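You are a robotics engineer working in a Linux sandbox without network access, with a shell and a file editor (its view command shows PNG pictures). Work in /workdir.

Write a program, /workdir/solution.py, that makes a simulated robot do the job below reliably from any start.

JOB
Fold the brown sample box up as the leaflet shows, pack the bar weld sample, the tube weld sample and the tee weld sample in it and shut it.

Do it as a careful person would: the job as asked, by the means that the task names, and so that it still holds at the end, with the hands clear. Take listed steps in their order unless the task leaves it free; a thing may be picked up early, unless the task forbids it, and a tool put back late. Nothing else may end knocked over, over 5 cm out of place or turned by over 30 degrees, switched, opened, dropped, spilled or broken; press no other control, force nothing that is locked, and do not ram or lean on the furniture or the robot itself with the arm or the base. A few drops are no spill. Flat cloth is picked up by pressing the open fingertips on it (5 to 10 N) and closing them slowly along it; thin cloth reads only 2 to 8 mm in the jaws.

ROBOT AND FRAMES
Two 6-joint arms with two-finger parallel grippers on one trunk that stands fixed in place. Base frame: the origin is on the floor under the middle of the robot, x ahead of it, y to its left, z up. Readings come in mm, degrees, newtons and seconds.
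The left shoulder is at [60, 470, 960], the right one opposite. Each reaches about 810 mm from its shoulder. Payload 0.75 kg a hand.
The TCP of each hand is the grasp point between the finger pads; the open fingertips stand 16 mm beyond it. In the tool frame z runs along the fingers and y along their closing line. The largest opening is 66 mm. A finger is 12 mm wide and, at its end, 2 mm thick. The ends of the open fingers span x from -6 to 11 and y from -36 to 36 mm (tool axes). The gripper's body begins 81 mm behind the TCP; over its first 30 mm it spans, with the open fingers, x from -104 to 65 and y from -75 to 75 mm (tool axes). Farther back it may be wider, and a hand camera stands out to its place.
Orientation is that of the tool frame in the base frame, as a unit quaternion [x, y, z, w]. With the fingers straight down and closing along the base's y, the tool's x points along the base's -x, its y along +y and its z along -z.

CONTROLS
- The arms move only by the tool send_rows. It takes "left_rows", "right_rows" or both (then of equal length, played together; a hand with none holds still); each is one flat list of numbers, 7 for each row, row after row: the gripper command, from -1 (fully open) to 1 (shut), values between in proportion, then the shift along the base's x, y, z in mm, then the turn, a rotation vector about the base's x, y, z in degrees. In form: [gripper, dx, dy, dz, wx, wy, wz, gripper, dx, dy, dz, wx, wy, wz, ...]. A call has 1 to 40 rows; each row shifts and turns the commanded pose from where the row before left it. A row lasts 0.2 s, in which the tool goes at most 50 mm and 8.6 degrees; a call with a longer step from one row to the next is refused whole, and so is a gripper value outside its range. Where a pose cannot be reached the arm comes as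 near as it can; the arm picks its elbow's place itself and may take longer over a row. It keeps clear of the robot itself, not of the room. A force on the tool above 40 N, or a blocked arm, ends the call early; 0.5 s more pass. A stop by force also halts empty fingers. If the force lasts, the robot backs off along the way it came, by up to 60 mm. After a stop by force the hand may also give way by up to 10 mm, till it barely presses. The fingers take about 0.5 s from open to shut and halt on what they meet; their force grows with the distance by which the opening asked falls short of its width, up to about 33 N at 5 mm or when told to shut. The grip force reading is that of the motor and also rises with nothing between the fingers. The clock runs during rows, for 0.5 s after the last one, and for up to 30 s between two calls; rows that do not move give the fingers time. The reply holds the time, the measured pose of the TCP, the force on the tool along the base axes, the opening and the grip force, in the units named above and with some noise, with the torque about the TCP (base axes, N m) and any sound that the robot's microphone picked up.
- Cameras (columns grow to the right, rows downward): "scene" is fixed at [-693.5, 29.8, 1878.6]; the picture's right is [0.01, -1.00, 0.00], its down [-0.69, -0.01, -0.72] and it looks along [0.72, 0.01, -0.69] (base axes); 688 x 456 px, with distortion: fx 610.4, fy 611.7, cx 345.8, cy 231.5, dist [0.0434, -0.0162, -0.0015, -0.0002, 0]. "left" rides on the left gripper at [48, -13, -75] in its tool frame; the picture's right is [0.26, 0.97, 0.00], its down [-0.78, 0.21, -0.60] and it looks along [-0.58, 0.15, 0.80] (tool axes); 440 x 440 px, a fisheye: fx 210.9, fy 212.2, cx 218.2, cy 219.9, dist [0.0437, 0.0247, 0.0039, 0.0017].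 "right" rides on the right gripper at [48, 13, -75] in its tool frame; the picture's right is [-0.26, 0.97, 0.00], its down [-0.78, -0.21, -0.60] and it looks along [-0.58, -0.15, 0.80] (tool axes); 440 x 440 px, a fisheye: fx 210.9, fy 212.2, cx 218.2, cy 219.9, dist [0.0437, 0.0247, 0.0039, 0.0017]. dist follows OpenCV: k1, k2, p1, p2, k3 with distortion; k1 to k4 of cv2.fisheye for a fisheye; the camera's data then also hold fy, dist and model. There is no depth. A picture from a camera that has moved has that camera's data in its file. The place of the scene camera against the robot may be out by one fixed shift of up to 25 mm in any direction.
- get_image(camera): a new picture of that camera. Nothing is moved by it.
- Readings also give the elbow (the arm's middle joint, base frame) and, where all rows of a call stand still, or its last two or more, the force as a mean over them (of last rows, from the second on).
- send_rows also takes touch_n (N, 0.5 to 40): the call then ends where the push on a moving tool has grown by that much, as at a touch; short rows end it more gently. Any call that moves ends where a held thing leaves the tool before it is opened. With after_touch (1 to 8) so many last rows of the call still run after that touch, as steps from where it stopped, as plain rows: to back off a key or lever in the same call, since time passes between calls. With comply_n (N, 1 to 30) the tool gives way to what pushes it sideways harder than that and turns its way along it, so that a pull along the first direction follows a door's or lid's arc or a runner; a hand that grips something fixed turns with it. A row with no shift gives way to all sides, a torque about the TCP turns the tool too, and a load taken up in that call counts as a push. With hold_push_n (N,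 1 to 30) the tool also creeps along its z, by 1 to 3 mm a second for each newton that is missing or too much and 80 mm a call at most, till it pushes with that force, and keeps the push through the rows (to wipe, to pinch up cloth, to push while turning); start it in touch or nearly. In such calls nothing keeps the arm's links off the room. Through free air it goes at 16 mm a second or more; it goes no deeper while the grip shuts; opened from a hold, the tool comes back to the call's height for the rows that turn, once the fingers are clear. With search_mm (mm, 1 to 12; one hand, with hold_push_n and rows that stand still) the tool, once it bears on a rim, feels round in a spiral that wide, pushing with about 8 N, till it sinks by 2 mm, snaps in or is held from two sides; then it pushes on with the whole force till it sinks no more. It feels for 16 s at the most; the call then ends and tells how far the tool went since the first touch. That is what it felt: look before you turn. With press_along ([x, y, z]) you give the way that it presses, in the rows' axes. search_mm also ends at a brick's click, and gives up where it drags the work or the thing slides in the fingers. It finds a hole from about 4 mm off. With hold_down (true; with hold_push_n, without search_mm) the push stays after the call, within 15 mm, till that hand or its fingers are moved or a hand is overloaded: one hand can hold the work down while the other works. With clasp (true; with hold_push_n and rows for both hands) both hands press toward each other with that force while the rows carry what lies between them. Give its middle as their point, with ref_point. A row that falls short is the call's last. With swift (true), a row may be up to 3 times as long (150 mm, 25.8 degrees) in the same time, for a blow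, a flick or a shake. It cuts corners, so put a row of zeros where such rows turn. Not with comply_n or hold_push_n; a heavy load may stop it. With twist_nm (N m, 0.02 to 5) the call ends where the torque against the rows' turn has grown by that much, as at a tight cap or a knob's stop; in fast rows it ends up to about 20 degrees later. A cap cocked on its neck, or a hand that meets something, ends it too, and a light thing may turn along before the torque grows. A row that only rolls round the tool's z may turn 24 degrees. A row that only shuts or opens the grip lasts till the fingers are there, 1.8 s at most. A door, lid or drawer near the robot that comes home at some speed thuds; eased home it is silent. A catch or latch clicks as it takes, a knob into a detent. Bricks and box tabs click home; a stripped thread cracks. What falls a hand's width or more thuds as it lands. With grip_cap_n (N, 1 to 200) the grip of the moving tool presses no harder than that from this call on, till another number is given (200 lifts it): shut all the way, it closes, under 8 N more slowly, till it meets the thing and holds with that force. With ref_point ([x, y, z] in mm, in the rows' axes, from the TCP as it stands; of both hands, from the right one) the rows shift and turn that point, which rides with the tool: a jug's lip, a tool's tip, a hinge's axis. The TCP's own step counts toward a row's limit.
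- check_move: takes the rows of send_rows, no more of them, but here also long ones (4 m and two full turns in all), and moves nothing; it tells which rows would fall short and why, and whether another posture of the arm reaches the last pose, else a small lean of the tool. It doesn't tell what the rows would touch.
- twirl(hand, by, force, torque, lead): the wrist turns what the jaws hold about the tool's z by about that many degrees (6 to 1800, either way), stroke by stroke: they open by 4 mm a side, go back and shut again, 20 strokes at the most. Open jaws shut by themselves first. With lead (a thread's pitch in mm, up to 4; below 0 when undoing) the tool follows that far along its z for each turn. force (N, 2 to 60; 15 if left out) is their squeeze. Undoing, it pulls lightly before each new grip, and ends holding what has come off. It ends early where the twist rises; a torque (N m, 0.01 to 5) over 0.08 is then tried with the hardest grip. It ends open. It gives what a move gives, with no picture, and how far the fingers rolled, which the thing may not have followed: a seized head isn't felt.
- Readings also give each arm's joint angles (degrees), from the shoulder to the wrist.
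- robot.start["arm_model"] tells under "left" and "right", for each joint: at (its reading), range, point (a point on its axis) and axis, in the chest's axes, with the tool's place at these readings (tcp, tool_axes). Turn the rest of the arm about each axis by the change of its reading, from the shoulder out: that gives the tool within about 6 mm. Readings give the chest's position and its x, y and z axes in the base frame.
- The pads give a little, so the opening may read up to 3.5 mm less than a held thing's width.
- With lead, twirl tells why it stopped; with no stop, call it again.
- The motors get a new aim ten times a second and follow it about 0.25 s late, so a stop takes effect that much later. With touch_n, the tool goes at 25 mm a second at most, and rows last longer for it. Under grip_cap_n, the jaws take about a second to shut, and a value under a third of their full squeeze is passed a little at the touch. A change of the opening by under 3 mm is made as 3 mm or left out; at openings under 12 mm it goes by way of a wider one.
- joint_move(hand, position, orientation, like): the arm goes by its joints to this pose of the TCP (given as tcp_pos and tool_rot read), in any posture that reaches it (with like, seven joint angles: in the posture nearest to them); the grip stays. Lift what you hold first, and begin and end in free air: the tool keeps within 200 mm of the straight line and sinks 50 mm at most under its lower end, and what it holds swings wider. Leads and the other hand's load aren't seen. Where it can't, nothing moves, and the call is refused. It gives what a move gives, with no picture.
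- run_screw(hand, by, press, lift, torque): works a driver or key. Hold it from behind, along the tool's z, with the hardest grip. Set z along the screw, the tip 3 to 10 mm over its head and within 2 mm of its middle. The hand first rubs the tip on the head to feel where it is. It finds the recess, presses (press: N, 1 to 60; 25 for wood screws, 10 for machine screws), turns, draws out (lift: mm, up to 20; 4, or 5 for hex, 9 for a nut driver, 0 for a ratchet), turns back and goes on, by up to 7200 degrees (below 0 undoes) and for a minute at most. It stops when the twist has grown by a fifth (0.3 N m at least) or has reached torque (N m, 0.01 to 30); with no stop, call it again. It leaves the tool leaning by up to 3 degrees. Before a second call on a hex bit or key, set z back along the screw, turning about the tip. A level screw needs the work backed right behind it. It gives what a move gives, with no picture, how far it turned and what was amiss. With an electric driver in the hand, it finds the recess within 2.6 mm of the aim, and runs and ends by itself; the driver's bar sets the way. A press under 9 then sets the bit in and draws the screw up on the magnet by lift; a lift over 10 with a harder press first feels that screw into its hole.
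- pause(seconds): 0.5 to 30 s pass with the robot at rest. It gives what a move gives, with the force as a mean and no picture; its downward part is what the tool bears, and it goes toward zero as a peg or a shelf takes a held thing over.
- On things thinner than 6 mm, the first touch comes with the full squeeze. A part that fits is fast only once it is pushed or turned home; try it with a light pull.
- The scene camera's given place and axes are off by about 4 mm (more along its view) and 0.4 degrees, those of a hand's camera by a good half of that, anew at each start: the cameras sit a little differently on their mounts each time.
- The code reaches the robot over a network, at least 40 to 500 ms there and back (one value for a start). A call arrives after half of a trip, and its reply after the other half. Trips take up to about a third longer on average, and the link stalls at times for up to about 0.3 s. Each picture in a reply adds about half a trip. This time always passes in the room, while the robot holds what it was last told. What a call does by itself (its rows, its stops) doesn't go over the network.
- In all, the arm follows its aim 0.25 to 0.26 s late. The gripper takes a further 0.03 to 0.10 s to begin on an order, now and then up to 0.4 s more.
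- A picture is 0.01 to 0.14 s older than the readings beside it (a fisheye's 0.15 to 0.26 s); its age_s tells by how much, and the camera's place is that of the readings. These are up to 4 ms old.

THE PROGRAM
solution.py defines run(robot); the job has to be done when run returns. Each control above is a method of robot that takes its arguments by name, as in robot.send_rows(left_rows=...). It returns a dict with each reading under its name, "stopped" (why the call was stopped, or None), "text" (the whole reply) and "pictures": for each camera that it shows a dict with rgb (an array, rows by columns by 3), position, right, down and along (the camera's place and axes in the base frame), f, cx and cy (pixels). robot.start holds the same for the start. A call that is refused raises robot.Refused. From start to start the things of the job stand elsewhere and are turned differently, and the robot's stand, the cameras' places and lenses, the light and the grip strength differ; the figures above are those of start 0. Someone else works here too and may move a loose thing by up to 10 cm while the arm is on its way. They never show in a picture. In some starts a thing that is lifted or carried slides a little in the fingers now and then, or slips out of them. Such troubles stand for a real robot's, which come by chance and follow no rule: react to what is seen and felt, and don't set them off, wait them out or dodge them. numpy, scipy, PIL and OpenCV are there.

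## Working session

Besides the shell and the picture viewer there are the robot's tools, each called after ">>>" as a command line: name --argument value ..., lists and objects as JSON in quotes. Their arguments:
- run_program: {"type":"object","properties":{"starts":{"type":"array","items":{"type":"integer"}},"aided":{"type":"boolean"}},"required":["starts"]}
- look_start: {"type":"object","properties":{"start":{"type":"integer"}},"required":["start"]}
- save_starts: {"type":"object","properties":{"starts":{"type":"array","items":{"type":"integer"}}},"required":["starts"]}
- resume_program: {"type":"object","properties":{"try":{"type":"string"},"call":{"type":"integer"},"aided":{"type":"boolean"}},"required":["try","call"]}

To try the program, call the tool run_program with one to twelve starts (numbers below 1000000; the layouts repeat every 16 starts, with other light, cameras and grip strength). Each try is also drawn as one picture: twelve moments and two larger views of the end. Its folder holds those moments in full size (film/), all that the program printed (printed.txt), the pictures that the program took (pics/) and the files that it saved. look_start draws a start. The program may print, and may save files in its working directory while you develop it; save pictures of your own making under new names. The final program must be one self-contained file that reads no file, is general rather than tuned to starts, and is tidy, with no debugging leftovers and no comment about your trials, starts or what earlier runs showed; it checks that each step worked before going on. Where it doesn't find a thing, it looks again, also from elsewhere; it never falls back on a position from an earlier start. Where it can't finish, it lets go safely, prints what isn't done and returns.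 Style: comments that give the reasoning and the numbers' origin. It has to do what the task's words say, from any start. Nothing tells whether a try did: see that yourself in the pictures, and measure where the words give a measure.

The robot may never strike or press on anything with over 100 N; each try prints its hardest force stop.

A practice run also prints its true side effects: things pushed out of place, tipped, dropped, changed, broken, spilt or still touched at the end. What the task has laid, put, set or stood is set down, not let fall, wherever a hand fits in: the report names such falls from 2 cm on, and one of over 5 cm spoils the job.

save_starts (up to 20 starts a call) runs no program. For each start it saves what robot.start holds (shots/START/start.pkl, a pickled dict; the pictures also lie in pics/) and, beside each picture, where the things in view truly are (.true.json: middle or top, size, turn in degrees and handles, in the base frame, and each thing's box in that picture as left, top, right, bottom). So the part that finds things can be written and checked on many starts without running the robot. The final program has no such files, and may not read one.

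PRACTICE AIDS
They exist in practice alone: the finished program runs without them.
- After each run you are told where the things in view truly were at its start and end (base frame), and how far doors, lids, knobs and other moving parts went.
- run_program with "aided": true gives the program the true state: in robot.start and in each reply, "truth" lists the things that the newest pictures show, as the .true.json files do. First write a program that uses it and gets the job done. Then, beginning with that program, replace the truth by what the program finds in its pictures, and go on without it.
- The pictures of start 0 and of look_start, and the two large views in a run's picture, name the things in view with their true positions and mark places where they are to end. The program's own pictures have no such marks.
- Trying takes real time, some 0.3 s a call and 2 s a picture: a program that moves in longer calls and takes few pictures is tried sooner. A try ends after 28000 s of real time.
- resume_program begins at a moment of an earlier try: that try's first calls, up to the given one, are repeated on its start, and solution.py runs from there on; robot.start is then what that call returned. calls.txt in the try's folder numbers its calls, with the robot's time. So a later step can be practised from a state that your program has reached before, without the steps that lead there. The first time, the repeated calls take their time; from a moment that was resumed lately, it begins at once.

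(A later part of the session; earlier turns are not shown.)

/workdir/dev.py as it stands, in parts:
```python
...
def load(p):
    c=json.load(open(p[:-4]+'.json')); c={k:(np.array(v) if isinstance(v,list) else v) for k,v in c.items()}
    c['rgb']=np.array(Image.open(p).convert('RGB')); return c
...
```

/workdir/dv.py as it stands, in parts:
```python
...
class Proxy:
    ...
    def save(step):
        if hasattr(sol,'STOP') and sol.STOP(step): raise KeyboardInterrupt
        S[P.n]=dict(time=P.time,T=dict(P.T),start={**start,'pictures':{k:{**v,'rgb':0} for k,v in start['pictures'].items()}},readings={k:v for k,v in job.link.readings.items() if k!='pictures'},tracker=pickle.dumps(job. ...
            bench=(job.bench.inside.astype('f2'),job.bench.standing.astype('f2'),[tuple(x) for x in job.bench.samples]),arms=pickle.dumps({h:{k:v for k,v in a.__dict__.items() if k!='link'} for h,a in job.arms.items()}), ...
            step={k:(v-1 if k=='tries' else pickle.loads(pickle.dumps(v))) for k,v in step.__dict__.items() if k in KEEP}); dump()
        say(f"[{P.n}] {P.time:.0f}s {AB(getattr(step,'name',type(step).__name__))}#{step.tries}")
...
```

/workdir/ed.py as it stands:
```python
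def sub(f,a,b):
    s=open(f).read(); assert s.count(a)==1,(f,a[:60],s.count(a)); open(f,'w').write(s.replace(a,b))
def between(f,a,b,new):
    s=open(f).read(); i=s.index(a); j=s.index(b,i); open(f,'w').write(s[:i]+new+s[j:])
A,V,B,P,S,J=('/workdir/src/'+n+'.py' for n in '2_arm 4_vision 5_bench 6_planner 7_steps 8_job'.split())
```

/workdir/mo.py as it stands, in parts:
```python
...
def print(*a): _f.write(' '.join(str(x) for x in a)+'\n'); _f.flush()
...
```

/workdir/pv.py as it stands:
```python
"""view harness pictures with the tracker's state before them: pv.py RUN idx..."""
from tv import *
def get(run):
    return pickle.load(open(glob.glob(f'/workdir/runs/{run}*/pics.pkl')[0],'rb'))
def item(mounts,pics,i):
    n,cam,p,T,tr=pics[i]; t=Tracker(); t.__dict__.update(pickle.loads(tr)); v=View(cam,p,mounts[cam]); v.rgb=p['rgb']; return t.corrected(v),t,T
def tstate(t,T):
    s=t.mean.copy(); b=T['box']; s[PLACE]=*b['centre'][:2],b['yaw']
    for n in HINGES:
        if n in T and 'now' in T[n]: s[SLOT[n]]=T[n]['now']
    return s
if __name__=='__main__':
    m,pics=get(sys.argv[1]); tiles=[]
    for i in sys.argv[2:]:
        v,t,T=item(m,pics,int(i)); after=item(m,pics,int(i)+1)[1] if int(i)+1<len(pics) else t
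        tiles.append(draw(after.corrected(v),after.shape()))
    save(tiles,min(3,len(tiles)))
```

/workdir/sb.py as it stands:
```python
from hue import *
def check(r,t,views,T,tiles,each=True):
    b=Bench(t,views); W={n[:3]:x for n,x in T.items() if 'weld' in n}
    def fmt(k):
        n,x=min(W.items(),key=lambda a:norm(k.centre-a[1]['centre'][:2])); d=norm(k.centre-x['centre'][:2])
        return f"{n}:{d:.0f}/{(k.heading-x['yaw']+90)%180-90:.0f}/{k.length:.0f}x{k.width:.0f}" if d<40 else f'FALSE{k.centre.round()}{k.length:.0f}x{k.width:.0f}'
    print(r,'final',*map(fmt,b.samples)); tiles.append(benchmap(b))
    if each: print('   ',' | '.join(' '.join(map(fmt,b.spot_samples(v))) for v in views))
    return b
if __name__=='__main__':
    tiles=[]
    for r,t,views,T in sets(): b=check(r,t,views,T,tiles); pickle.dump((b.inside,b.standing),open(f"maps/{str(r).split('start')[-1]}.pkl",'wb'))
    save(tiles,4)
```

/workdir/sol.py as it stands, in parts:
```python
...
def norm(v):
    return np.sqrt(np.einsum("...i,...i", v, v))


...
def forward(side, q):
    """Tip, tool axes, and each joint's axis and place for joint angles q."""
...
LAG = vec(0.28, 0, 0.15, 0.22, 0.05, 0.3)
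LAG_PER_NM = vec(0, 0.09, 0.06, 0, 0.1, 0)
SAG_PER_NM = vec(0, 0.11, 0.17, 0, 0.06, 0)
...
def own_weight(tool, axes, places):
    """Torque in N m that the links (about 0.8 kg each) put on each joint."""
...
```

>>> run_program --starts '[4,13,11,8,14]' --aided true

```text
start 4: the program ran to its end; ended at 435 s after 263 calls; force stops 1, the hardest at 40 N; side effects: none; picture: runs/050_start4/film.png
truly, at the start (base frame, mm): brown sample box middle [380.0, 250.0, 741.0], turned 71.0 degrees; bar weld sample middle [409.0, -130.0, 748.0], turned 116.0 degrees; brown sample box inside top [378.0, 250.0, 743.0], turned 71.0 degrees; tube weld sample middle [552.0, -5.0, 750.0], turned -60.0 degrees; tee weld sample middle [602.0, -158.0, 750.0], turned -4.0 degrees; brown sample box left side middle [343.0, 140.0, 741.0], turned to 0.0 degrees (shut 90.0, open 0.0); brown sample box back wall middle [280.0, 284.0, 741.0], turned to -0.0 degrees (shut 90.0, open 0.0); brown sample box front wall middle [480.0, 215.0, 741.0], turned to -0.0 degrees (shut 90.0, open 0.0); brown sample box left back ear middle [243.0, 174.0, 741.0], turned to 0.0 degrees (shut 90.0, open 0.0); brown sample box left front ear middle [444.0, 106.0, 741.0], turned to -0.0 degrees (shut 90.0, open 0.0); brown sample box wall top middle [506.0, 207.0, 741.0], turned to -0.0 degrees (shut 90.0, open 0.0); brown sample box right side middle [417.0, 359.0, 741.0], turned to 0.0 degrees (shut 90.0, open 0.0); brown sample box inner wall middle [531.0, 198.0, 741.0], turned to 0.0 degrees (shut 90.0, open 0.0); brown sample box right back ear middle [318.0, 393.0, 741.0], turned to 0.0 degrees (shut 90.0, open 0.0); brown sample box right front ear middle [519.0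, 324.0, 741.0], turned to -0.0 degrees (shut 90.0, open 0.0); brown sample box lid middle [185.0, 316.0, 741.0], turned to 0.0 degrees (shut 90.0, open 0.0)
truly, at the end (base frame, mm): brown sample box middle [381.0, 339.0, 741.0], turned 63.0 degrees; bar weld sample middle [409.0, -130.0, 748.0], turned 116.0 degrees; brown sample box inside top [379.0, 340.0, 743.0], turned 63.0 degrees; tube weld sample middle [552.0, -5.0, 750.0], turned -60.0 degrees; tee weld sample middle [602.0, -158.0, 750.0], turned -4.0 degrees; brown sample box right back ear middle [341.0, 490.0, 742.0], turned to 0.4 degrees (shut 90.0, open 0.0); brown sample box right lid wing middle [244.0, 529.0, 742.0], turned to 0.1 degrees (shut 90.0, open 0.0); brown sample box back wall middle [287.0, 388.0, 742.0], turned to 0.0 degrees (shut 90.0, open 0.0); brown sample box lid middle [198.0, 434.0, 742.0], turned to -0.1 degrees (shut 90.0, open 0.0); brown sample box right side middle [434.0, 441.0, 742.0], turned to 0.3 degrees (shut 90.0, open 0.0); brown sample box lid flap middle [113.0, 478.0, 741.0], turned to 0.0 degrees (shut 90.0, open 0.0); brown sample box left lid wing middle [146.0, 342.0, 742.0], turned to 0.1 degrees (shut 90.0, open 0.0); brown sample box left back ear middle [234.0, 285.0, 742.0], turned to 0.7 degrees (shut 90.0, open 0.0); brown sample box right front ear middle [529.0, 392.0, 742.0], turned to 0.6 degrees (shut 90.0, open 0.0); brown sample box left side middle [327.0, 236.0, 742.0], turned to 0.5 degrees (shut 90.0, open 0.0); brown sample box front wall middle [475.0, 290.0, 742.0], turned to 0.1 degrees (shut 90.0, open 0.0)
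truly, parts that move: brown sample box left side turns from 90 (shut) to 0 (open) degrees: 0 at the start, 0 to 12 on the way, 0.5 at the end; brown sample box back wall turns from 90 (shut) to 0 (open) degrees: -0 at the start, -0 to 0.1 on the way, 0 at the end; brown sample box front wall turns from 90 (shut) to 0 (open) degrees: -0 at the start, -0 to 0.2 on the way, 0.1 at the end; brown sample box left back ear turns from 90 (shut) to 0 (open) degrees: 0 at the start, 0 to 1.1 on the way, 0.7 at the end; brown sample box left front ear turns from 90 (shut) to 0 (open) degrees: -0 at the start, -0 to 0.6 on the way, 0.4 at the end; brown sample box wall top turns from 90 (shut) to 0 (open) degrees: -0 at the start, -0 to -0 on the way, 0 at the end; brown sample box right side turns from 90 (shut) to 0 (open) degrees: 0 at the start, 0 to 0.3 on the way, 0.3 at the end; brown sample box inner wall turns from 90 (shut) to 0 (open) degrees: 0 at the start, 0 to 0 on the way, 0 at the end
Stopped: stopped in row 3 (left hand): the force on the tool passed its limit at 40 N (the readings are from after the stop); the commanded pose is now the measured one. Not done: fold up the left side; fold up the right side; turn in the left back ear; turn in the right back ear; turn in the left front ear; turn in the right front ear; fold up the inner wall; fold up the front wall; roll the inner wall over and latch it; fold up the left wing; fold up the right wing; fold up the flap; fold up the back wall; pack the three weld samples; shut the lid.

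start 13: the program ran to its end; ended at 373 s after 285 calls; force stops 1, the hardest at 44 N; side effects: none; picture: runs/050_start13/film.png
truly, at the start (base frame, mm): brown sample box middle [397.0, -6.0, 741.0], turned -5.0 degrees; bar weld sample middle [304.0, -328.0, 748.0], turned 88.0 degrees; brown sample box inside top [397.0, -5.0, 743.0], turned -5.0 degrees; tube weld sample middle [341.0, -233.0, 750.0], turned 131.0 degrees; tee weld sample middle [527.0, -316.0, 750.0], turned -174.0 degrees; brown sample box left side middle [282.0, 4.0, 741.0], turned to 0.0 degrees (shut 90.0, open 0.0); brown sample box left back ear middle [291.0, 108.0, 741.0], turned to 0.0 degrees (shut 90.0, open 0.0); brown sample box left front ear middle [273.0, -104.0, 741.0], turned to -0.0 degrees (shut 90.0, open 0.0); brown sample box back wall middle [406.0, 99.0, 741.0], turned to -0.0 degrees (shut 90.0, open 0.0); brown sample box front wall middle [388.0, -112.0, 741.0], turned to -0.0 degrees (shut 90.0, open 0.0); brown sample box wall top middle [386.0, -139.0, 741.0], turned to -0.0 degrees (shut 90.0, open 0.0); brown sample box inner wall middle [384.0, -166.0, 741.0], turned to 0.0 degrees (shut 90.0, open 0.0); brown sample box left lid wing middle [310.0, 211.0, 741.0], turned to 0.0 degrees (shut 90.0, open 0.0); brown sample box right side middle [512.0, -16.0, 741.0], turned to 0.0 degrees (shut 90.0, open 0.0); brown sample box lid middle [414.0, 199.0, 741.0], turned to 0.0 degrees (shut 90.0, open 0.0); brown sample box right back ear middle [521.0, 89.0, 741.0], turned to 0.0 degrees (shut 90.0, open 0.0)
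truly, at the end (base frame, mm): brown sample box middle [478.0, 147.0, 741.0], turned -11.0 degrees; bar weld sample middle [304.0, -328.0, 748.0], turned 88.0 degrees; brown sample box inside top [478.0, 149.0, 743.0], turned -11.0 degrees; tube weld sample middle [341.0, -233.0, 750.0], turned 131.0 degrees; tee weld sample middle [527.0, -316.0, 750.0], turned -174.0 degrees; brown sample box front wall middle [458.0, 43.0, 742.0], turned to 0.1 degrees (shut 90.0, open 0.0); brown sample box left side middle [364.0, 169.0, 742.0], turned to 0.4 degrees (shut 90.0, open 0.0); brown sample box back wall middle [497.0, 251.0, 742.0], turned to 0.0 degrees (shut 90.0, open 0.0); brown sample box right side middle [591.0, 125.0, 742.0], turned to 0.4 degrees (shut 90.0, open 0.0); brown sample box wall top middle [453.0, 16.0, 742.0], turned to 0.0 degrees (shut 90.0, open 0.0); brown sample box left front ear middle [344.0, 63.0, 742.0], turned to 0.3 degrees (shut 90.0, open 0.0); brown sample box inner wall middle [448.0, -10.0, 742.0], turned to 0.0 degrees (shut 90.0, open 0.0); brown sample box left back ear middle [384.0, 272.0, 742.0], turned to 0.4 degrees (shut 90.0, open 0.0); brown sample box right front ear middle [571.0, 20.0, 742.0], turned to 0.2 degrees (shut 90.0, open 0.0); brown sample box right back ear middle [611.0, 229.0, 742.0], turned to 0.3 degrees (shut 90.0, open 0.0); brown sample box lid middle [516.0, 350.0, 742.0], turned to -0.0 degrees (shut 90.0, open 0.0)
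truly, parts that move: brown sample box left side turns from 90 (shut) to 0 (open) degrees: 0 at the start, 0 to 13.2 on the way, 0.4 at the end; brown sample box left back ear turns from 90 (shut) to 0 (open) degrees: 0 at the start, 0 to 0.7 on the way, 0.4 at the end; brown sample box left front ear turns from 90 (shut) to 0 (open) degrees: -0 at the start, -0 to 0.6 on the way, 0.3 at the end; brown sample box back wall turns from 90 (shut) to 0 (open) degrees: -0 at the start, -0.2 to 0.2 on the way, 0 at the end; brown sample box front wall turns from 90 (shut) to 0 (open) degrees: -0 at the start, -0 to 0.5 on the way, 0.1 at the end; brown sample box wall top turns from 90 (shut) to 0 (open) degrees: -0 at the start, -0 to -0 on the way, 0 at the end; brown sample box inner wall turns from 90 (shut) to 0 (open) degrees: 0 at the start, 0 to 0 on the way, 0 at the end; brown sample box left lid wing turns from 90 (shut) to 0 (open) degrees: 0 at the start, 0 to 0.3 on the way, 0.3 at the end

start 11: the program ran to its end; ended at 67 s after 31 calls; force stops 0; side effects: none; picture: runs/050_start11/film.png
truly, at the start (base frame, mm): brown sample box middle [302.0, 171.0, 741.0], turned 51.0 degrees; bar weld sample middle [596.0, -97.0, 748.0], turned 4.0 degrees; brown sample box inside top [300.0, 172.0, 743.0], turned 51.0 degrees; tube weld sample middle [395.0, -86.0, 750.0], turned -46.0 degrees; tee weld sample middle [481.0, -150.0, 750.0], turned -67.0 degrees; brown sample box front wall middle [385.0, 105.0, 741.0], turned to -0.0 degrees (shut 90.0, open 0.0); brown sample box right front ear middle [458.0, 195.0, 741.0], turned to -0.0 degrees (shut 90.0, open 0.0); brown sample box wall top middle [406.0, 88.0, 741.0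], turned to -0.0 degrees (shut 90.0, open 0.0); brown sample box right side middle [374.0, 262.0, 741.0], turned to 0.0 degrees (shut 90.0, open 0.0); brown sample box inner wall middle [427.0, 71.0, 741.0], turned to 0.0 degrees (shut 90.0, open 0.0); brown sample box left front ear middle [314.0, 14.0, 741.0], turned to -0.0 degrees (shut 90.0, open 0.0); brown sample box back wall middle [219.0, 237.0, 741.0], turned to -0.0 degrees (shut 90.0, open 0.0); brown sample box left side middle [230.0, 81.0, 741.0], turned to 0.0 degrees (shut 90.0, open 0.0); brown sample box right back ear middle [291.0, 327.0, 741.0], turned to 0.0 degrees (shut 90.0, open 0.0); brown sample box left back ear middle [148.0, 146.0, 741.0], turned to 0.0 degrees (shut 90.0, open 0.0); brown sample box lid middle [140.0, 300.0, 741.0], turned to 0.0 degrees (shut 90.0, open 0.0)
truly, at the end (base frame, mm): brown sample box middle [302.0, 171.0, 741.0], turned 51.0 degrees; bar weld sample middle [596.0, -97.0, 748.0], turned 4.0 degrees; brown sample box inside top [300.0, 172.0, 743.0], turned 51.0 degrees; tube weld sample middle [395.0, -86.0, 750.0], turned -46.0 degrees; tee weld sample middle [481.0, -150.0, 750.0], turned -67.0 degrees; brown sample box lid middle [140.0, 300.0, 741.0], turned to 0.0 degrees (shut 90.0, open 0.0); brown sample box back wall middle [219.0, 237.0, 741.0], turned to -0.0 degrees (shut 90.0, open 0.0); brown sample box left back ear middle [148.0, 146.0, 741.0], turned to 0.0 degrees (shut 90.0, open 0.0); brown sample box right lid wing middle [204.0, 384.0, 741.0], turned to 0.0 degrees (shut 90.0, open 0.0); brown sample box right back ear middle [291.0, 327.0, 741.0], turned to 0.0 degrees (shut 90.0, open 0.0); brown sample box left side middle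 [230.0, 81.0, 741.0], turned to 0.0 degrees (shut 90.0, open 0.0); brown sample box right side middle [374.0, 262.0, 741.0], turned to 0.0 degrees (shut 90.0, open 0.0); brown sample box front wall middle [385.0, 105.0, 741.0], turned to -0.0 degrees (shut 90.0, open 0.0); brown sample box left front ear middle [314.0, 14.0, 741.0], turned to -0.0 degrees (shut 90.0, open 0.0); brown sample box wall top middle [406.0, 88.0, 741.0], turned to -0.0 degrees (shut 90.0, open 0.0); brown sample box right front ear middle [458.0, 195.0, 741.0], turned to -0.0 degrees (shut 90.0, open 0.0)
truly, parts that move: brown sample box front wall turns from 90 (shut) to 0 (open) degrees: -0 at the start, -0 to -0 on the way, -0 at the end; brown sample box right front ear turns from 90 (shut) to 0 (open) degrees: -0 at the start, -0 to -0 on the way, -0 at the end; brown sample box wall top turns from 90 (shut) to 0 (open) degrees: -0 at the start, -0 to -0 on the way, -0 at the end; brown sample box right side turns from 90 (shut) to 0 (open) degrees: 0 at the start, 0 to 0 on the way, 0 at the end; brown sample box inner wall turns from 90 (shut) to 0 (open) degrees: 0 at the start, 0 to 0 on the way, 0 at the end; brown sample box left front ear turns from 90 (shut) to 0 (open) degrees: -0 at the start, -0 to -0 on the way, -0 at the end; brown sample box back wall turns from 90 (shut) to 0 (open) degrees: -0 at the start, -0 to -0 on the way, -0 at the end; brown sample box left side turns from 90 (shut) to 0 (open) degrees: 0 at the start, 0 to 0 on the way, 0 at the end
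Stopped: the left arm fell short. Not done: fold up the left side; fold up the right side; turn in the left back ear; turn in the right back ear; turn in the left front ear; turn in the right front ear; fold up the inner wall; fold up the front wall; roll the inner wall over and latch it; fold up the left wing; fold up the right wing; fold up the flap; fold up the back wall; pack the three weld samples; shut the lid.
While backing off: the left arm fell short.
The left hand is not parked: joint_move was refused: it found no way there; nothing moved.

start 8: the program ran to its end; ended at 452 s after 314 calls; force stops 7, the hardest at 43 N; side effects: none; picture: runs/050_start8/film.png
truly, at the start (base frame, mm): brown sample box middle [462.0, 74.0, 741.0], turned -11.0 degrees; bar weld sample middle [601.0, -328.0, 748.0], turned 69.0 degrees; brown sample box inside top [463.0, 75.0, 743.0], turned -11.0 degrees; tube weld sample middle [398.0, -207.0, 750.0], turned 180.0 degrees; tee weld sample middle [522.0, -233.0, 750.0], turned -79.0 degrees; brown sample box left side middle [349.0, 97.0, 741.0], turned to 0.0 degrees (shut 90.0, open 0.0); brown sample box left front ear middle [328.0, -9.0, 741.0], turned to -0.0 degrees (shut 90.0, open 0.0); brown sample box front wall middle [441.0, -30.0, 741.0], turned to -0.0 degrees (shut 90.0, open 0.0); brown sample box left back ear middle [370.0, 200.0, 741.0], turned to 0.0 degrees (shut 90.0, open 0.0); brown sample box wall top middle [436.0, -57.0, 741.0], turned to -0.0 degrees (shut 90.0, open 0.0); brown sample box inner wall middle [431.0, -83.0, 741.0], turned to 0.0 degrees (shut 90.0, open 0.0); brown sample box back wall middle [483.0, 177.0, 741.0], turned to -0.0 degrees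 (shut 90.0, open 0.0); brown sample box right side middle [576.0, 51.0, 741.0], turned to 0.0 degrees (shut 90.0, open 0.0); brown sample box right front ear middle [554.0, -55.0, 741.0], turned to -0.0 degrees (shut 90.0, open 0.0); brown sample box left lid wing middle [401.0, 300.0, 741.0], turned to 0.0 degrees (shut 90.0, open 0.0); brown sample box right back ear middle [597.0, 154.0, 741.0], turned to 0.0 degrees (shut 90.0, open 0.0)
truly, at the end (base frame, mm): brown sample box middle [506.0, 186.0, 741.0], turned -10.0 degrees; bar weld sample middle [601.0, -328.0, 748.0], turned 69.0 degrees; brown sample box inside top [507.0, 188.0, 743.0], turned -10.0 degrees; tube weld sample middle [398.0, -207.0, 750.0], turned 180.0 degrees; tee weld sample middle [522.0, -233.0, 750.0], turned -79.0 degrees; brown sample box front wall middle [487.0, 82.0, 742.0], turned to 0.0 degrees (shut 90.0, open 0.0); brown sample box left side middle [393.0, 207.0, 742.0], turned to 0.3 degrees (shut 90.0, open 0.0); brown sample box back wall middle [526.0, 291.0, 742.0], turned to 0.0 degrees (shut 90.0, open 0.0); brown sample box right side middle [620.0, 166.0, 742.0], turned to 0.4 degrees (shut 90.0, open 0.0); brown sample box wall top middle [482.0, 56.0, 742.0], turned to -0.0 degrees (shut 90.0, open 0.0); brown sample box left front ear middle [373.0, 102.0, 742.0], turned to 0.2 degrees (shut 90.0, open 0.0); brown sample box inner wall middle [477.0, 29.0, 742.0], turned to 0.0 degrees (shut 90.0, open 0.0); brown sample box right front ear middle [601.0, 60.0, 742.0], turned to 0.2 degrees (shut 90.0, open 0.0); brown sample box left back ear middle [412.0, 311.0, 742.0], turned to 0.5 degrees (shut 90.0, open 0.0); brown sample box right back ear middle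 [639.0, 269.0, 742.0], turned to 0.3 degrees (shut 90.0, open 0.0); brown sample box lid middle [544.0, 389.0, 742.0], turned to -0.0 degrees (shut 90.0, open 0.0)
truly, parts that move: brown sample box left side turns from 90 (shut) to 0 (open) degrees: 0 at the start, 0 to 13.1 on the way, 0.3 at the end; brown sample box left front ear turns from 90 (shut) to 0 (open) degrees: -0 at the start, -0 to 0.4 on the way, 0.2 at the end; brown sample box front wall turns from 90 (shut) to 0 (open) degrees: -0 at the start, -0 to 0.3 on the way, 0 at the end; brown sample box left back ear turns from 90 (shut) to 0 (open) degrees: 0 at the start, 0 to 0.6 on the way, 0.5 at the end; brown sample box wall top turns from 90 (shut) to 0 (open) degrees: -0 at the start, -0 to -0 on the way, -0 at the end; brown sample box inner wall turns from 90 (shut) to 0 (open) degrees: 0 at the start, 0 to 0 on the way, 0 at the end; brown sample box back wall turns from 90 (shut) to 0 (open) degrees: -0 at the start, -0.1 to 0.2 on the way, 0 at the end; brown sample box right side turns from 90 (shut) to 0 (open) degrees: 0 at the start, 0 to 0.4 on the way, 0.4 at the end

start 14: the program ran to its end; ended at 413 s after 288 calls; force stops 0; side effects: none; picture: runs/050_start14/film.png
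truly, at the start (base frame, mm): brown sample box middle [424.0, 208.0, 741.0], turned 27.0 degrees; bar weld sample middle [385.0, -89.0, 748.0], turned 5.0 degrees; brown sample box inside top [423.0, 209.0, 743.0], turned 27.0 degrees; tube weld sample middle [510.0, -32.0, 750.0], turned 75.0 degrees; tee weld sample middle [646.0, 136.0, 750.0], turned 55.0 degrees; brown sample box left front ear middle [370.0, 59.0, 741.0], turned to -0.0 degrees (shut 90.0, open 0.0); brown sample box back wall middle [375.0, 302.0, 741.0], turned to -0.0 degrees (shut 90.0, open 0.0); brown sample box left back ear middle [273.0, 248.0, 741.0], turned to 0.0 degrees (shut 90.0, open 0.0); brown sample box left side middle [321.0, 155.0, 741.0], turned to 0.0 degrees (shut 90.0, open 0.0); brown sample box inner wall middle [497.0, 66.0, 741.0], turned to 0.0 degrees (shut 90.0, open 0.0); brown sample box wall top middle [485.0, 90.0, 741.0], turned to -0.0 degrees (shut 90.0, open 0.0); brown sample box front wall middle [472.0, 114.0, 741.0], turned to -0.0 degrees (shut 90.0, open 0.0); brown sample box lid middle [329.0, 391.0, 741.0], turned to 0.0 degrees (shut 90.0, open 0.0); brown sample box left lid wing middle [234.0, 345.0, 741.0], turned to 0.0 degrees (shut 90.0, open 0.0); brown sample box right back ear middle [478.0, 354.0, 741.0], turned to 0.0 degrees (shut 90.0, open 0.0); brown sample box right side middle [526.0, 261.0, 741.0], turned to 0.0 degrees (shut 90.0, open 0.0)
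truly, at the end (base frame, mm): brown sample box middle [439.0, 195.0, 741.0], turned 25.0 degrees; bar weld sample middle [385.0, -89.0, 748.0], turned 5.0 degrees; brown sample box inside top [438.0, 197.0, 743.0], turned 25.0 degrees; tube weld sample middle [510.0, -32.0, 750.0], turned 75.0 degrees; tee weld sample middle [646.0, 136.0, 750.0], turned 55.0 degrees; brown sample box front wall middle [484.0, 100.0, 742.0], turned to 0.1 degrees (shut 90.0, open 0.0); brown sample box left side middle [334.0, 146.0, 742.0], turned to 0.4 degrees (shut 90.0, open 0.0); brown sample box back wall middle [394.0, 291.0, 741.0], turned to 0.0 degrees (shut 90.0, open 0.0); brown sample box right side middle [544.0, 245.0, 742.0], turned to 0.4 degrees (shut 90.0, open 0.0); brown sample box wall top middle [496.0, 75.0, 742.0], turned to 0.0 degrees (shut 90.0, open 0.0); brown sample box left front ear middle [380.0, 49.0, 742.0], turned to 0.3 degrees (shut 90.0, open 0.0); brown sample box inner wall middle [507.0, 51.0, 742.0], turned to 0.0 degrees (shut 90.0, open 0.0); brown sample box left back ear middle [290.0, 242.0, 742.0], turned to 0.4 degrees (shut 90.0, open 0.0); brown sample box right front ear middle [589.0, 147.0, 742.0], turned to 0.2 degrees (shut 90.0, open 0.0); brown sample box right back ear middle [499.0, 340.0, 742.0], turned to 0.4 degrees (shut 90.0, open 0.0); brown sample box lid middle [352.0, 382.0, 741.0], turned to -0.0 degrees (shut 90.0, open 0.0)
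truly, parts that move: brown sample box left front ear turns from 90 (shut) to 0 (open) degrees: -0 at the start, -0 to 0.3 on the way, 0.3 at the end; brown sample box back wall turns from 90 (shut) to 0 (open) degrees: -0 at the start, -0 to 0.2 on the way, 0 at the end; brown sample box left back ear turns from 90 (shut) to 0 (open) degrees: 0 at the start, 0 to 0.7 on the way, 0.4 at the end; brown sample box left side turns from 90 (shut) to 0 (open) degrees: 0 at the start, 0 to 12.7 on the way, 0.4 at the end; brown sample box inner wall turns from 90 (shut) to 0 (open) degrees: 0 at the start, 0 to 0 on the way, 0 at the end; brown sample box wall top turns from 90 (shut) to 0 (open) degrees: -0 at the start, -0 to -0 on the way, 0 at the end; brown sample box front wall turns from 90 (shut) to 0 (open) degrees: -0 at the start, -0 to 0.2 on the way, 0.1 at the end; brown sample box lid turns from 90 (shut) to 0 (open) degrees: 0 at the start, -0.2 to 0 on the way, -0 at the end
```

```bash
cd /workdir; ./o 050 | cut -c1-260 | grep -v "stopped in row\|^end\|Not done"; ./o 050_start11 trace | tail -14 | cut -c1-300
```

```text
== 050_start11
  28 left hand out of reach, approached as far as the arm can: row 14 (row 14: the arm would meet the robot's body; short by 15.0 mm and 5.0 degrees)
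  30 left hand out of reach, approached as far as the arm can: row 1 (row 1: the arm would meet the robot's body; short by 35.0 mm and 1.0 degrees)
! 30 While backing off: the left arm fell short.
! 30 The left hand is not parked: joint_move was refused: it found no way there; nothing moved.
== 050_start13
survey 35 @397,-6,-5 e-1,-3,-0 ls=0(-0) h742.5 -0.6,-0.2,-0.0,-0.2,-0.7,-2.4 -1.6,-0.5,0.3,3.2,1.6,-0.0 ['522,-317,-175,65,37', '302,-329,88,70,26', '339,-236,130,82,26'] ['bar304,-328,88', 'tub341,-233,131', 'tee527,-316,-174']
  move l 395,-9,-5 > 470,186,-5
  look 46 @452,162,-8 e1,-4,0 ls=0(-0)
  look 57 @452,162,-8 e1,-4,0 ls=0(-0)
18 8 0 46/24/0/F30,18/d7 49/48/13/F25,27/d1 53/34/1/F26,15/d6
12 8 0 48/27/0/F22,13/d5 50/49/12/F20,16/d1 53/40/0/F19,10/d5
14 14 -1 49/46/0/F26,25/d6 50/49/13/F21,20/d1 51/47/1/F20,16/d2
  look 148 @456,153,-10 e2,-4,0 ls=1(-1)
18 14 -1 48/46/0/F27,28/d6 52/51/13/F24,23/d1 51/50/10/F23,21/d1
10 10 -1 50/47/0/F19,20/d6 49/48/0/F15,14/d1 53/50/0/F15,11/d2
14 14 -3 46/44/0/F22,26/d9 50/49/13/F21,22/d1 52/45/0/F19,13/d3
  look 222 @471,142,-10 e2,-4,0 ls=0(-0)
drag 5 25 24,1 24,-1
drag 9 25 29,0 26,0
drag 15 25 31,0 31,-1
drag 9 8 29,0 26,0
stop
== 050_start14
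survey 35 @424,208,27 e2,-2,0 ls=0(-0) h742.1 -0.0,0.1,-0.6,-0.3,-0.0,-0.7 0.5,-0.3,0.3,-1.3,-1.1,3.1 ['648,140,57,68,27', '391,-89,-175,67,28', '518,-34,77,85,26'] ['bar385,-89,5', 'tub510,-32,75', 'tee646,136,55']
18 14 0 41/9/-0/F28,21/d4 48/48/13/F27,28/d2 53/53/12/F28,27/d1
18 8 0 45/12/-0/F30,17/d4 54/37/0/F26,24/d1 55/43/1/F27,21/d4
12 8 0 46/14/-0/F27,13/d3 51/29/0/F19,13/d4 53/39/1/F21,17/d3
14 14 -1 47/46/0/F29,23/d3 49/47/0/F26,19/d2 55/55/12/F24,22/d0
  look 141 @420,206,25 e3,-2,0 ls=0(-0)
18 14 -1 48/46/0/F33,28/d2 49/46/0/F28,24/d3 56/49/0/F29,25/d0
10 10 -1 48/47/0/F25,23/d2 49/47/0/F19,15/d1 55/53/1/F21,19/d1
14 14 -3 46/44/0/F30,27/d3 46/46/11/F26,28/d2 55/45/0/F26,22/d2
  look 224 @421,200,25 e2,-2,-0 ls=0(-0)
drag 5 25 24,0 27,0
drag 9 25 23,0 28,0
drag 15 25 24,0 29,0
drag 9 8 26,0 26,0
stop
== 050_start4
survey 36 @380,250,71 e3,1,0 ls=0(-0) h741.5 0.2,-0.3,0.3,0.4,0.1,4.4 0.2,-0.5,-0.1,0.7,-0.7,5.1 ['556,-2,121,86,22', '605,-149,177,67,33', '417,-117,115,71,26'] ['bar409,-130,116', 'tub552,-5,-60', 'tee602,-158,-4']
18 14 0 33/7/-0/F28,14/d13 45/45/12/F29,17/d5 56/40/0/F24,6/d2
18 8 0 42/13/-0/F30,14/d9 47/46/11/F27,14/d2 57/44/0/F23,15/d4
12 8 0 44/15/0/F24,6/d10 46/46/12/F23,12/d4 58/35/0/F19,5/d3
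14 14 -1 48/46/0/F24,11/d8 49/47/0/F22,11/d4 56/49/0/F18,9/d2
  look 138 @389,298,68 e3,1,0 ls=0(-0)
18 14 -1 48/46/0/F28,15/d5 48/46/0/F25,13/d4 56/47/0/F22,11/d0
10 10 -1 49/48/0/F20,10/d5 49/48/0/F19,7/d3 54/47/1/F13,8/d2
14 14 -3 47/45/0/F23,11/d7 45/44/0/F23,10/d4 56/45/0/F19,10/d2
  look 221 @392,330,63 e3,1,0 ls=0(-1)
drag 5 25 25,0 28,-1
drag 9 25 27,1 30,0
== 050_start8
survey 35 @462,74,-11 e0,4,-0 ls=0(-0) h741.0 -0.7,0.1,-0.2,3.5,0.8,-0.2 -0.4,-0.1,-0.3,2.6,-0.3,1.7 ['403,-204,-180,81,23', '526,-227,101,70,34', '610,-321,70,71,26'] ['bar601,-328,69', 'tub398,-207,180', 'tee522,-233,-79']
  move l 463,78,-11 > 478,213,-11
  look 46 @485,184,-9 e-1,6,-0 ls=0(-0)
  look 55 @485,184,-9 e-1,5,-0 ls=0(-0)
  look 66 @485,184,-9 e-0,5,-0 ls=0(-0)
  look 87 @483,185,-9 e-1,5,-0 ls=0(-0)
12 8 0 52/33/0/F29,15/d6 57/41/0/F24,13/d3 55/52/0/F22,14/d2
  look 143 @484,184,-9 e0,5,-0 ls=0(-0)
  look 162 @483,183,-10 e-1,5,0 ls=0(-0)
  look 171 @483,183,-10 e-1,5,0 ls=0(-0)
  look 184 @486,181,-10 e-0,5,0 ls=0(-0)
10 10 -1 50/46/0/F27,22/d5 51/50/13/F21,20/d1 55/50/0/F17,12/d2
  look 231 @491,179,-10 e-1,5,0 ls=-0(-0)
  look 250 @492,178,-10 e-0,5,0 ls=0(-0)
drag 5 25 21,0 23,1
drag 9 25 26,-1 23,0
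drag 15 25 30,0 26,0
drag 9 8 26,0 22,0
stop
21 travel:1804 r e-0,0,-2 F-5,-6,2 g66.0 
22 view_of:1857 pic7 
23 travel:1804 r e1,-1,-1 F3,0,5 g66.0 
24 view_of:1857 pic8 
25 travel:1804 r e-0,-0,-3 F1,0,-3 g66.0 
26 view_of:1857 pic9 
27 travel:1804 r e1,-1,-0 F5,-4,4 g66.0 
28 travel:1804 l e29,-24,13 F-1,-1,4 g66.0 left hand out of reach, approached as far as the arm can: row 14 (row 14: the arm would meet the robot's body; short by 15.0 mm and 5.0 degrees) 
# ! 28 Stopped: the left arm fell short. Not done: fold up the left side; fold up the right side; turn in the left back ear; turn in the right back ear; turn in the left front ear; turn in the right front ear; fold up the inner wall; fold up the front wall; roll the inner wall over and latch it; fol
29 withdraw:1824 l e-2,-1,1 F0,-0,3 g66.0 
30 withdraw:1825 l e11,-15,-102 F2,-1,1 g66.0 left hand out of reach, approached as far as the arm can: row 1 (row 1: the arm would meet the robot's body; short by 35.0 mm and 1.0 degrees) 
# ! 30 While backing off: the left arm fell short.
# ! 30 The left hand is not parked: joint_move was refused: it found no way there; nothing moved.
# end 30 67s cpu1 fw=-0 rfe=-0 wt=-0 rs=0 iw=0 lfe=-0 bw=-0 ls=0 rbe=0 lbe=0 lid=0 rw=0
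```

```bash
cd /workdir && ./o 050_start8 trace | sed -n 58,100p | grep -v "travel\|view_of\|withdraw\|regain\|#"| cut -c1-110; for s in 13 14 4; do ./o 050_start$s trace | grep -m12 "trial\|come" | cut -c1-70 | tail -7; done; python3 - <<'E'
import pickle,glob,numpy as np
from sol import *
np.set_printoptions(suppress=True,precision=2,linewidth=160)
R=[x for f in glob.glob('runs/050*/servo.pkl') for x in pickle.load(open(f,'rb'))]
for key in ('travel','come','trim'):
    r=[x for x in R if x[7].startswith(key)]; E=np.array([x[3]-x[1] for x in r]); L=np.array([x[5] for x in r]); T=np.array([forward(x[0],x[3])[0]-forward(x[0],x[1])[0] for x in r]); ok=norm(T)<10
    print(key,len(r),'tip mean',T[ok].mean(0),'sd',T[ok].std(0),'\n q mean',E[ok].mean(0),'sd',E[ok].std(0),'along lead',(E*L)[ok].mean(0))
E
```

```text
57 come:1146 l e-1,1,-1 F2,-0,3 g63.6 
58 trim:327 l e-1,1,-1 F-4,4,3 g63.6 
59 trim:327 l e-1,-1,-0 F-4,2,-0 g63.6 
60 trial:6 l e-0,-1,1 F-1,2,28 g63.4 
61 trial:8 l e-4,-1,1 F1,-0,1 g52.2 stopped in row 4 (left hand): the force on the tool passed its limit at 40
68 come:1146 l e-2,1,-1 F3,0,3 g63.0 
69 trim:327 l e-2,2,-2 F-6,5,3 g63.0 
70 trim:327 l e-0,-1,-1 F-3,1,-3 g63.0 
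71 trial:6 l e-0,0,0 F-5,3,26 g62.2 
72 trial:8 l e1,0,-0 F-6,4,24 g54.6 
73 trial:9 l e5,0,-1 F-6,2,21 g54.1 ls=12
74 trial:10 l e2,-0,0 F8,-3,2 g62.2 ls=0 @=484,184,-9
75 trial:11 l e-1,1,-2 F6,-2,-5 g61.9 @=483,185,-9
78 come:1146 l e-2,-2,-0 F1,1,10 g62.1 
79 trim:327 l e-2,-2,-0 F-3,0,7 g62.1 
80 trim:327 l e-2,-2,-0 F-3,-2,8 g62.2 
81 trial:6 l e-2,-2,3 F-4,1,31 g61.8 
82 trial:8 l e-11,-2,2 F1,-1,4 g48.6 stopped in row 4 (left hand): the force on the tool passed its limit at 4
60 trial:6 l e-2,2,-1 F1,0,26 g62.6 
61 trial:8 l e-4,2,-2 F-10,5,25 g49.3 @=448,162,-8
62 trial:9 l e-3,2,-2 F-11,7,26 g48.9 ls=13
63 trial:10 l e-0,0,-1 F6,-4,-1 g56.6 ls=0 @=451,160,-8
64 trial:11 l e-0,1,-2 F4,-3,-5 g56.7 
66 come:1146 l e-1,1,-2 F0,1,3 g62.7 
69 trial:6 l e-2,1,-2 F-1,-0,25 g61.9 
45 come:1146 l e1,-0,-0 F1,-1,3 g62.1 
46 trial:6 l e0,2,0 F1,5,26 g61.9 
47 trial:8 l e-5,2,-0 F-4,4,26 g48.3 @=424,207,27
48 trial:9 l e-4,2,-1 F-5,8,26 g47.8 ls=13
49 trial:10 l e-4,1,-1 F2,-6,4 g55.8 ls=0 @=425,208,27
50 trial:11 l e-3,2,-4 F-0,0,-6 g56.1 @=425,209,27
52 come:1146 l e-0,1,-0 F1,-0,3 g62.1 
46 come:1146 l e1,0,-1 F0,-2,3 g62.9 
49 trial:6 l e-0,2,0 F4,6,28 g61.9 
50 trial:8 l e-6,2,-1 F-7,-4,12 g45.2 @=381,260,71
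51 trial:9 l e-5,3,-1 F-9,-8,12 g45.2 ls=12 @=382,262,70
52 trial:10 l e0,4,-1 F3,7,3 g53.0 ls=0 @=384,267,70
53 trial:11 l e-0,2,-3 F-1,-1,-5 g53.0 @=384,268,70
55 come:1146 l e0,1,-1 F-0,-1,3 g62.2 
travel 246 tip mean [-0.31  0.04 -1.7 ] sd [1.44 1.4  1.64] 
 q mean [-0.01  0.27 -0.08 -0.04  0.06  0.03] sd [0.22 0.26 0.36 0.27 0.31 0.36] along lead [ 0.05 -0.09 -0.13  0.01 -0.07 -0.05]
come 116 tip mean [-0.84  0.46 -1.11] sd [0.97 1.18 1.27] 
 q mean [-0.06  0.14  0.01  0.09  0.09 -0.01] sd [0.17 0.18 0.21 0.22 0.25 0.32] along lead [ 0.07  0.14  0.01  0.12 -0.09  0.05]
trim 165 tip mean [-0.81  0.24 -1.47] sd [0.98 1.06 1.  ] 
 q mean [-0.06  0.17  0.05  0.04 -0.07 -0.12] sd [0.13 0.13 0.17 0.22 0.25 0.25] along lead [-0.05 -0.1   0.    0.07 -0.01  0.  ]
```

```bash
cd /workdir && python3 - <<'E'
import pickle,glob,numpy as np
from sol import *
np.set_printoptions(suppress=True,precision=2,linewidth=160)
R=pickle.load(open('runs/050_start11/servo.pkl','rb'))
for x in R[-4:]: print(x[0],x[1].round(),x[3].round(),forward(x[0],x[3])[0].round(),forward(x[0],x[3])[1][:,2],forward(x[0],x[3])[1][:,0],forward(x[0],x[3])[3][2:4].round().tolist())
R=[x for f in glob.glob('runs/050*/servo.pkl') for x in pickle.load(open(f,'rb')) if x[7][:4] in ('trav','come') and abs(x[3]-x[1]).max()<1.5 and not x[6].any()]
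W=np.array([own_weight(*forward(x[0],x[1])[1:]) for x in R]); D=np.array([x[3]-x[2] for x in R]); L=np.array([x[5] for x in R])
for j in range(6):
    A_=np.c_[np.ones(len(R)),W[:,j],-L[:,j],-L[:,j]*abs(W[:,j])]; c=np.linalg.lstsq(A_+1e-6*np.random.randn(*A_.shape),D[:,j],rcond=1e-3)[0]; print(j,c,f'W {W[:,j].mean():.2f}+-{W[:,j].std():.2f}',(D[:,j]-A_@c).std().round(2),'now',SAG_PER_NM[j],LAG[j],LAG_PER_NM[j])
from PIL import Image
im=Image.open('runs/050_start11/film.png'); print(im.size); im.crop((0,im.size[1]-460,im.size[0],im.size[1])).save('v/a.png')
E
```

```text
right [-12. -21. 108.   0.  93. -12.] [-11. -21. 108.  -0.  93. -12.] [ 302. -520. 1060.] [ 0. -0. -1.] [-1. -0. -0.] [[10.0, -460.0, 1262.0], [304.0, -519.0, 1276.0]]
left [-126.  -14.  151.   47.   68. -159.] [-110.  -15.  146.   41.   71. -140.] [129. 273. 904.] [ 0.66 -0.01 -0.75] [-0.75 -0.13 -0.65] [[67.0, 489.0, 1265.0], [-12.0, 277.0, 1069.0]]
left [-110.  -15.  146.   41.   71. -140.] [-111.  -15.  146.   42.   71. -140.] [128. 272. 905.] [ 0.66 -0.03 -0.75] [-0.74 -0.14 -0.65] [[67.0, 489.0, 1265.0], [-13.0, 278.0, 1068.0]]
left [-115.  -25.  132.   37.   92. -128.] [-111.  -15.  146.   42.   71. -140.] [127. 273. 905.] [ 0.66 -0.02 -0.75] [-0.74 -0.13 -0.66] [[67.0, 489.0, 1265.0], [-15.0, 278.0, 1068.0]]
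0 [-0.   -0.    0.22  0.  ] W 0.00+-0.00 0.2 now 0.0 0.28 0.0
1 [0.1  0.13 0.24 0.06] W 6.56+-1.55 0.23 now 0.11 0.0 0.09
2 [0.27 0.07 0.34 0.03] W 2.90+-0.52 0.31 now 0.17 0.15 0.06
3 [-0.04  1.14  0.11 -0.28] W -0.02+-0.11 0.24 now 0.0 0.22 0.0
4 [ 0.03  0.63  0.15 -0.48] W 0.04+-0.12 0.28 now 0.06 0.05 0.1
5 [ 0.01 -2.56  0.32 -0.77] W -0.00+-0.01 0.34 now 0.0 0.3 0.0
(1280, 1000)
```

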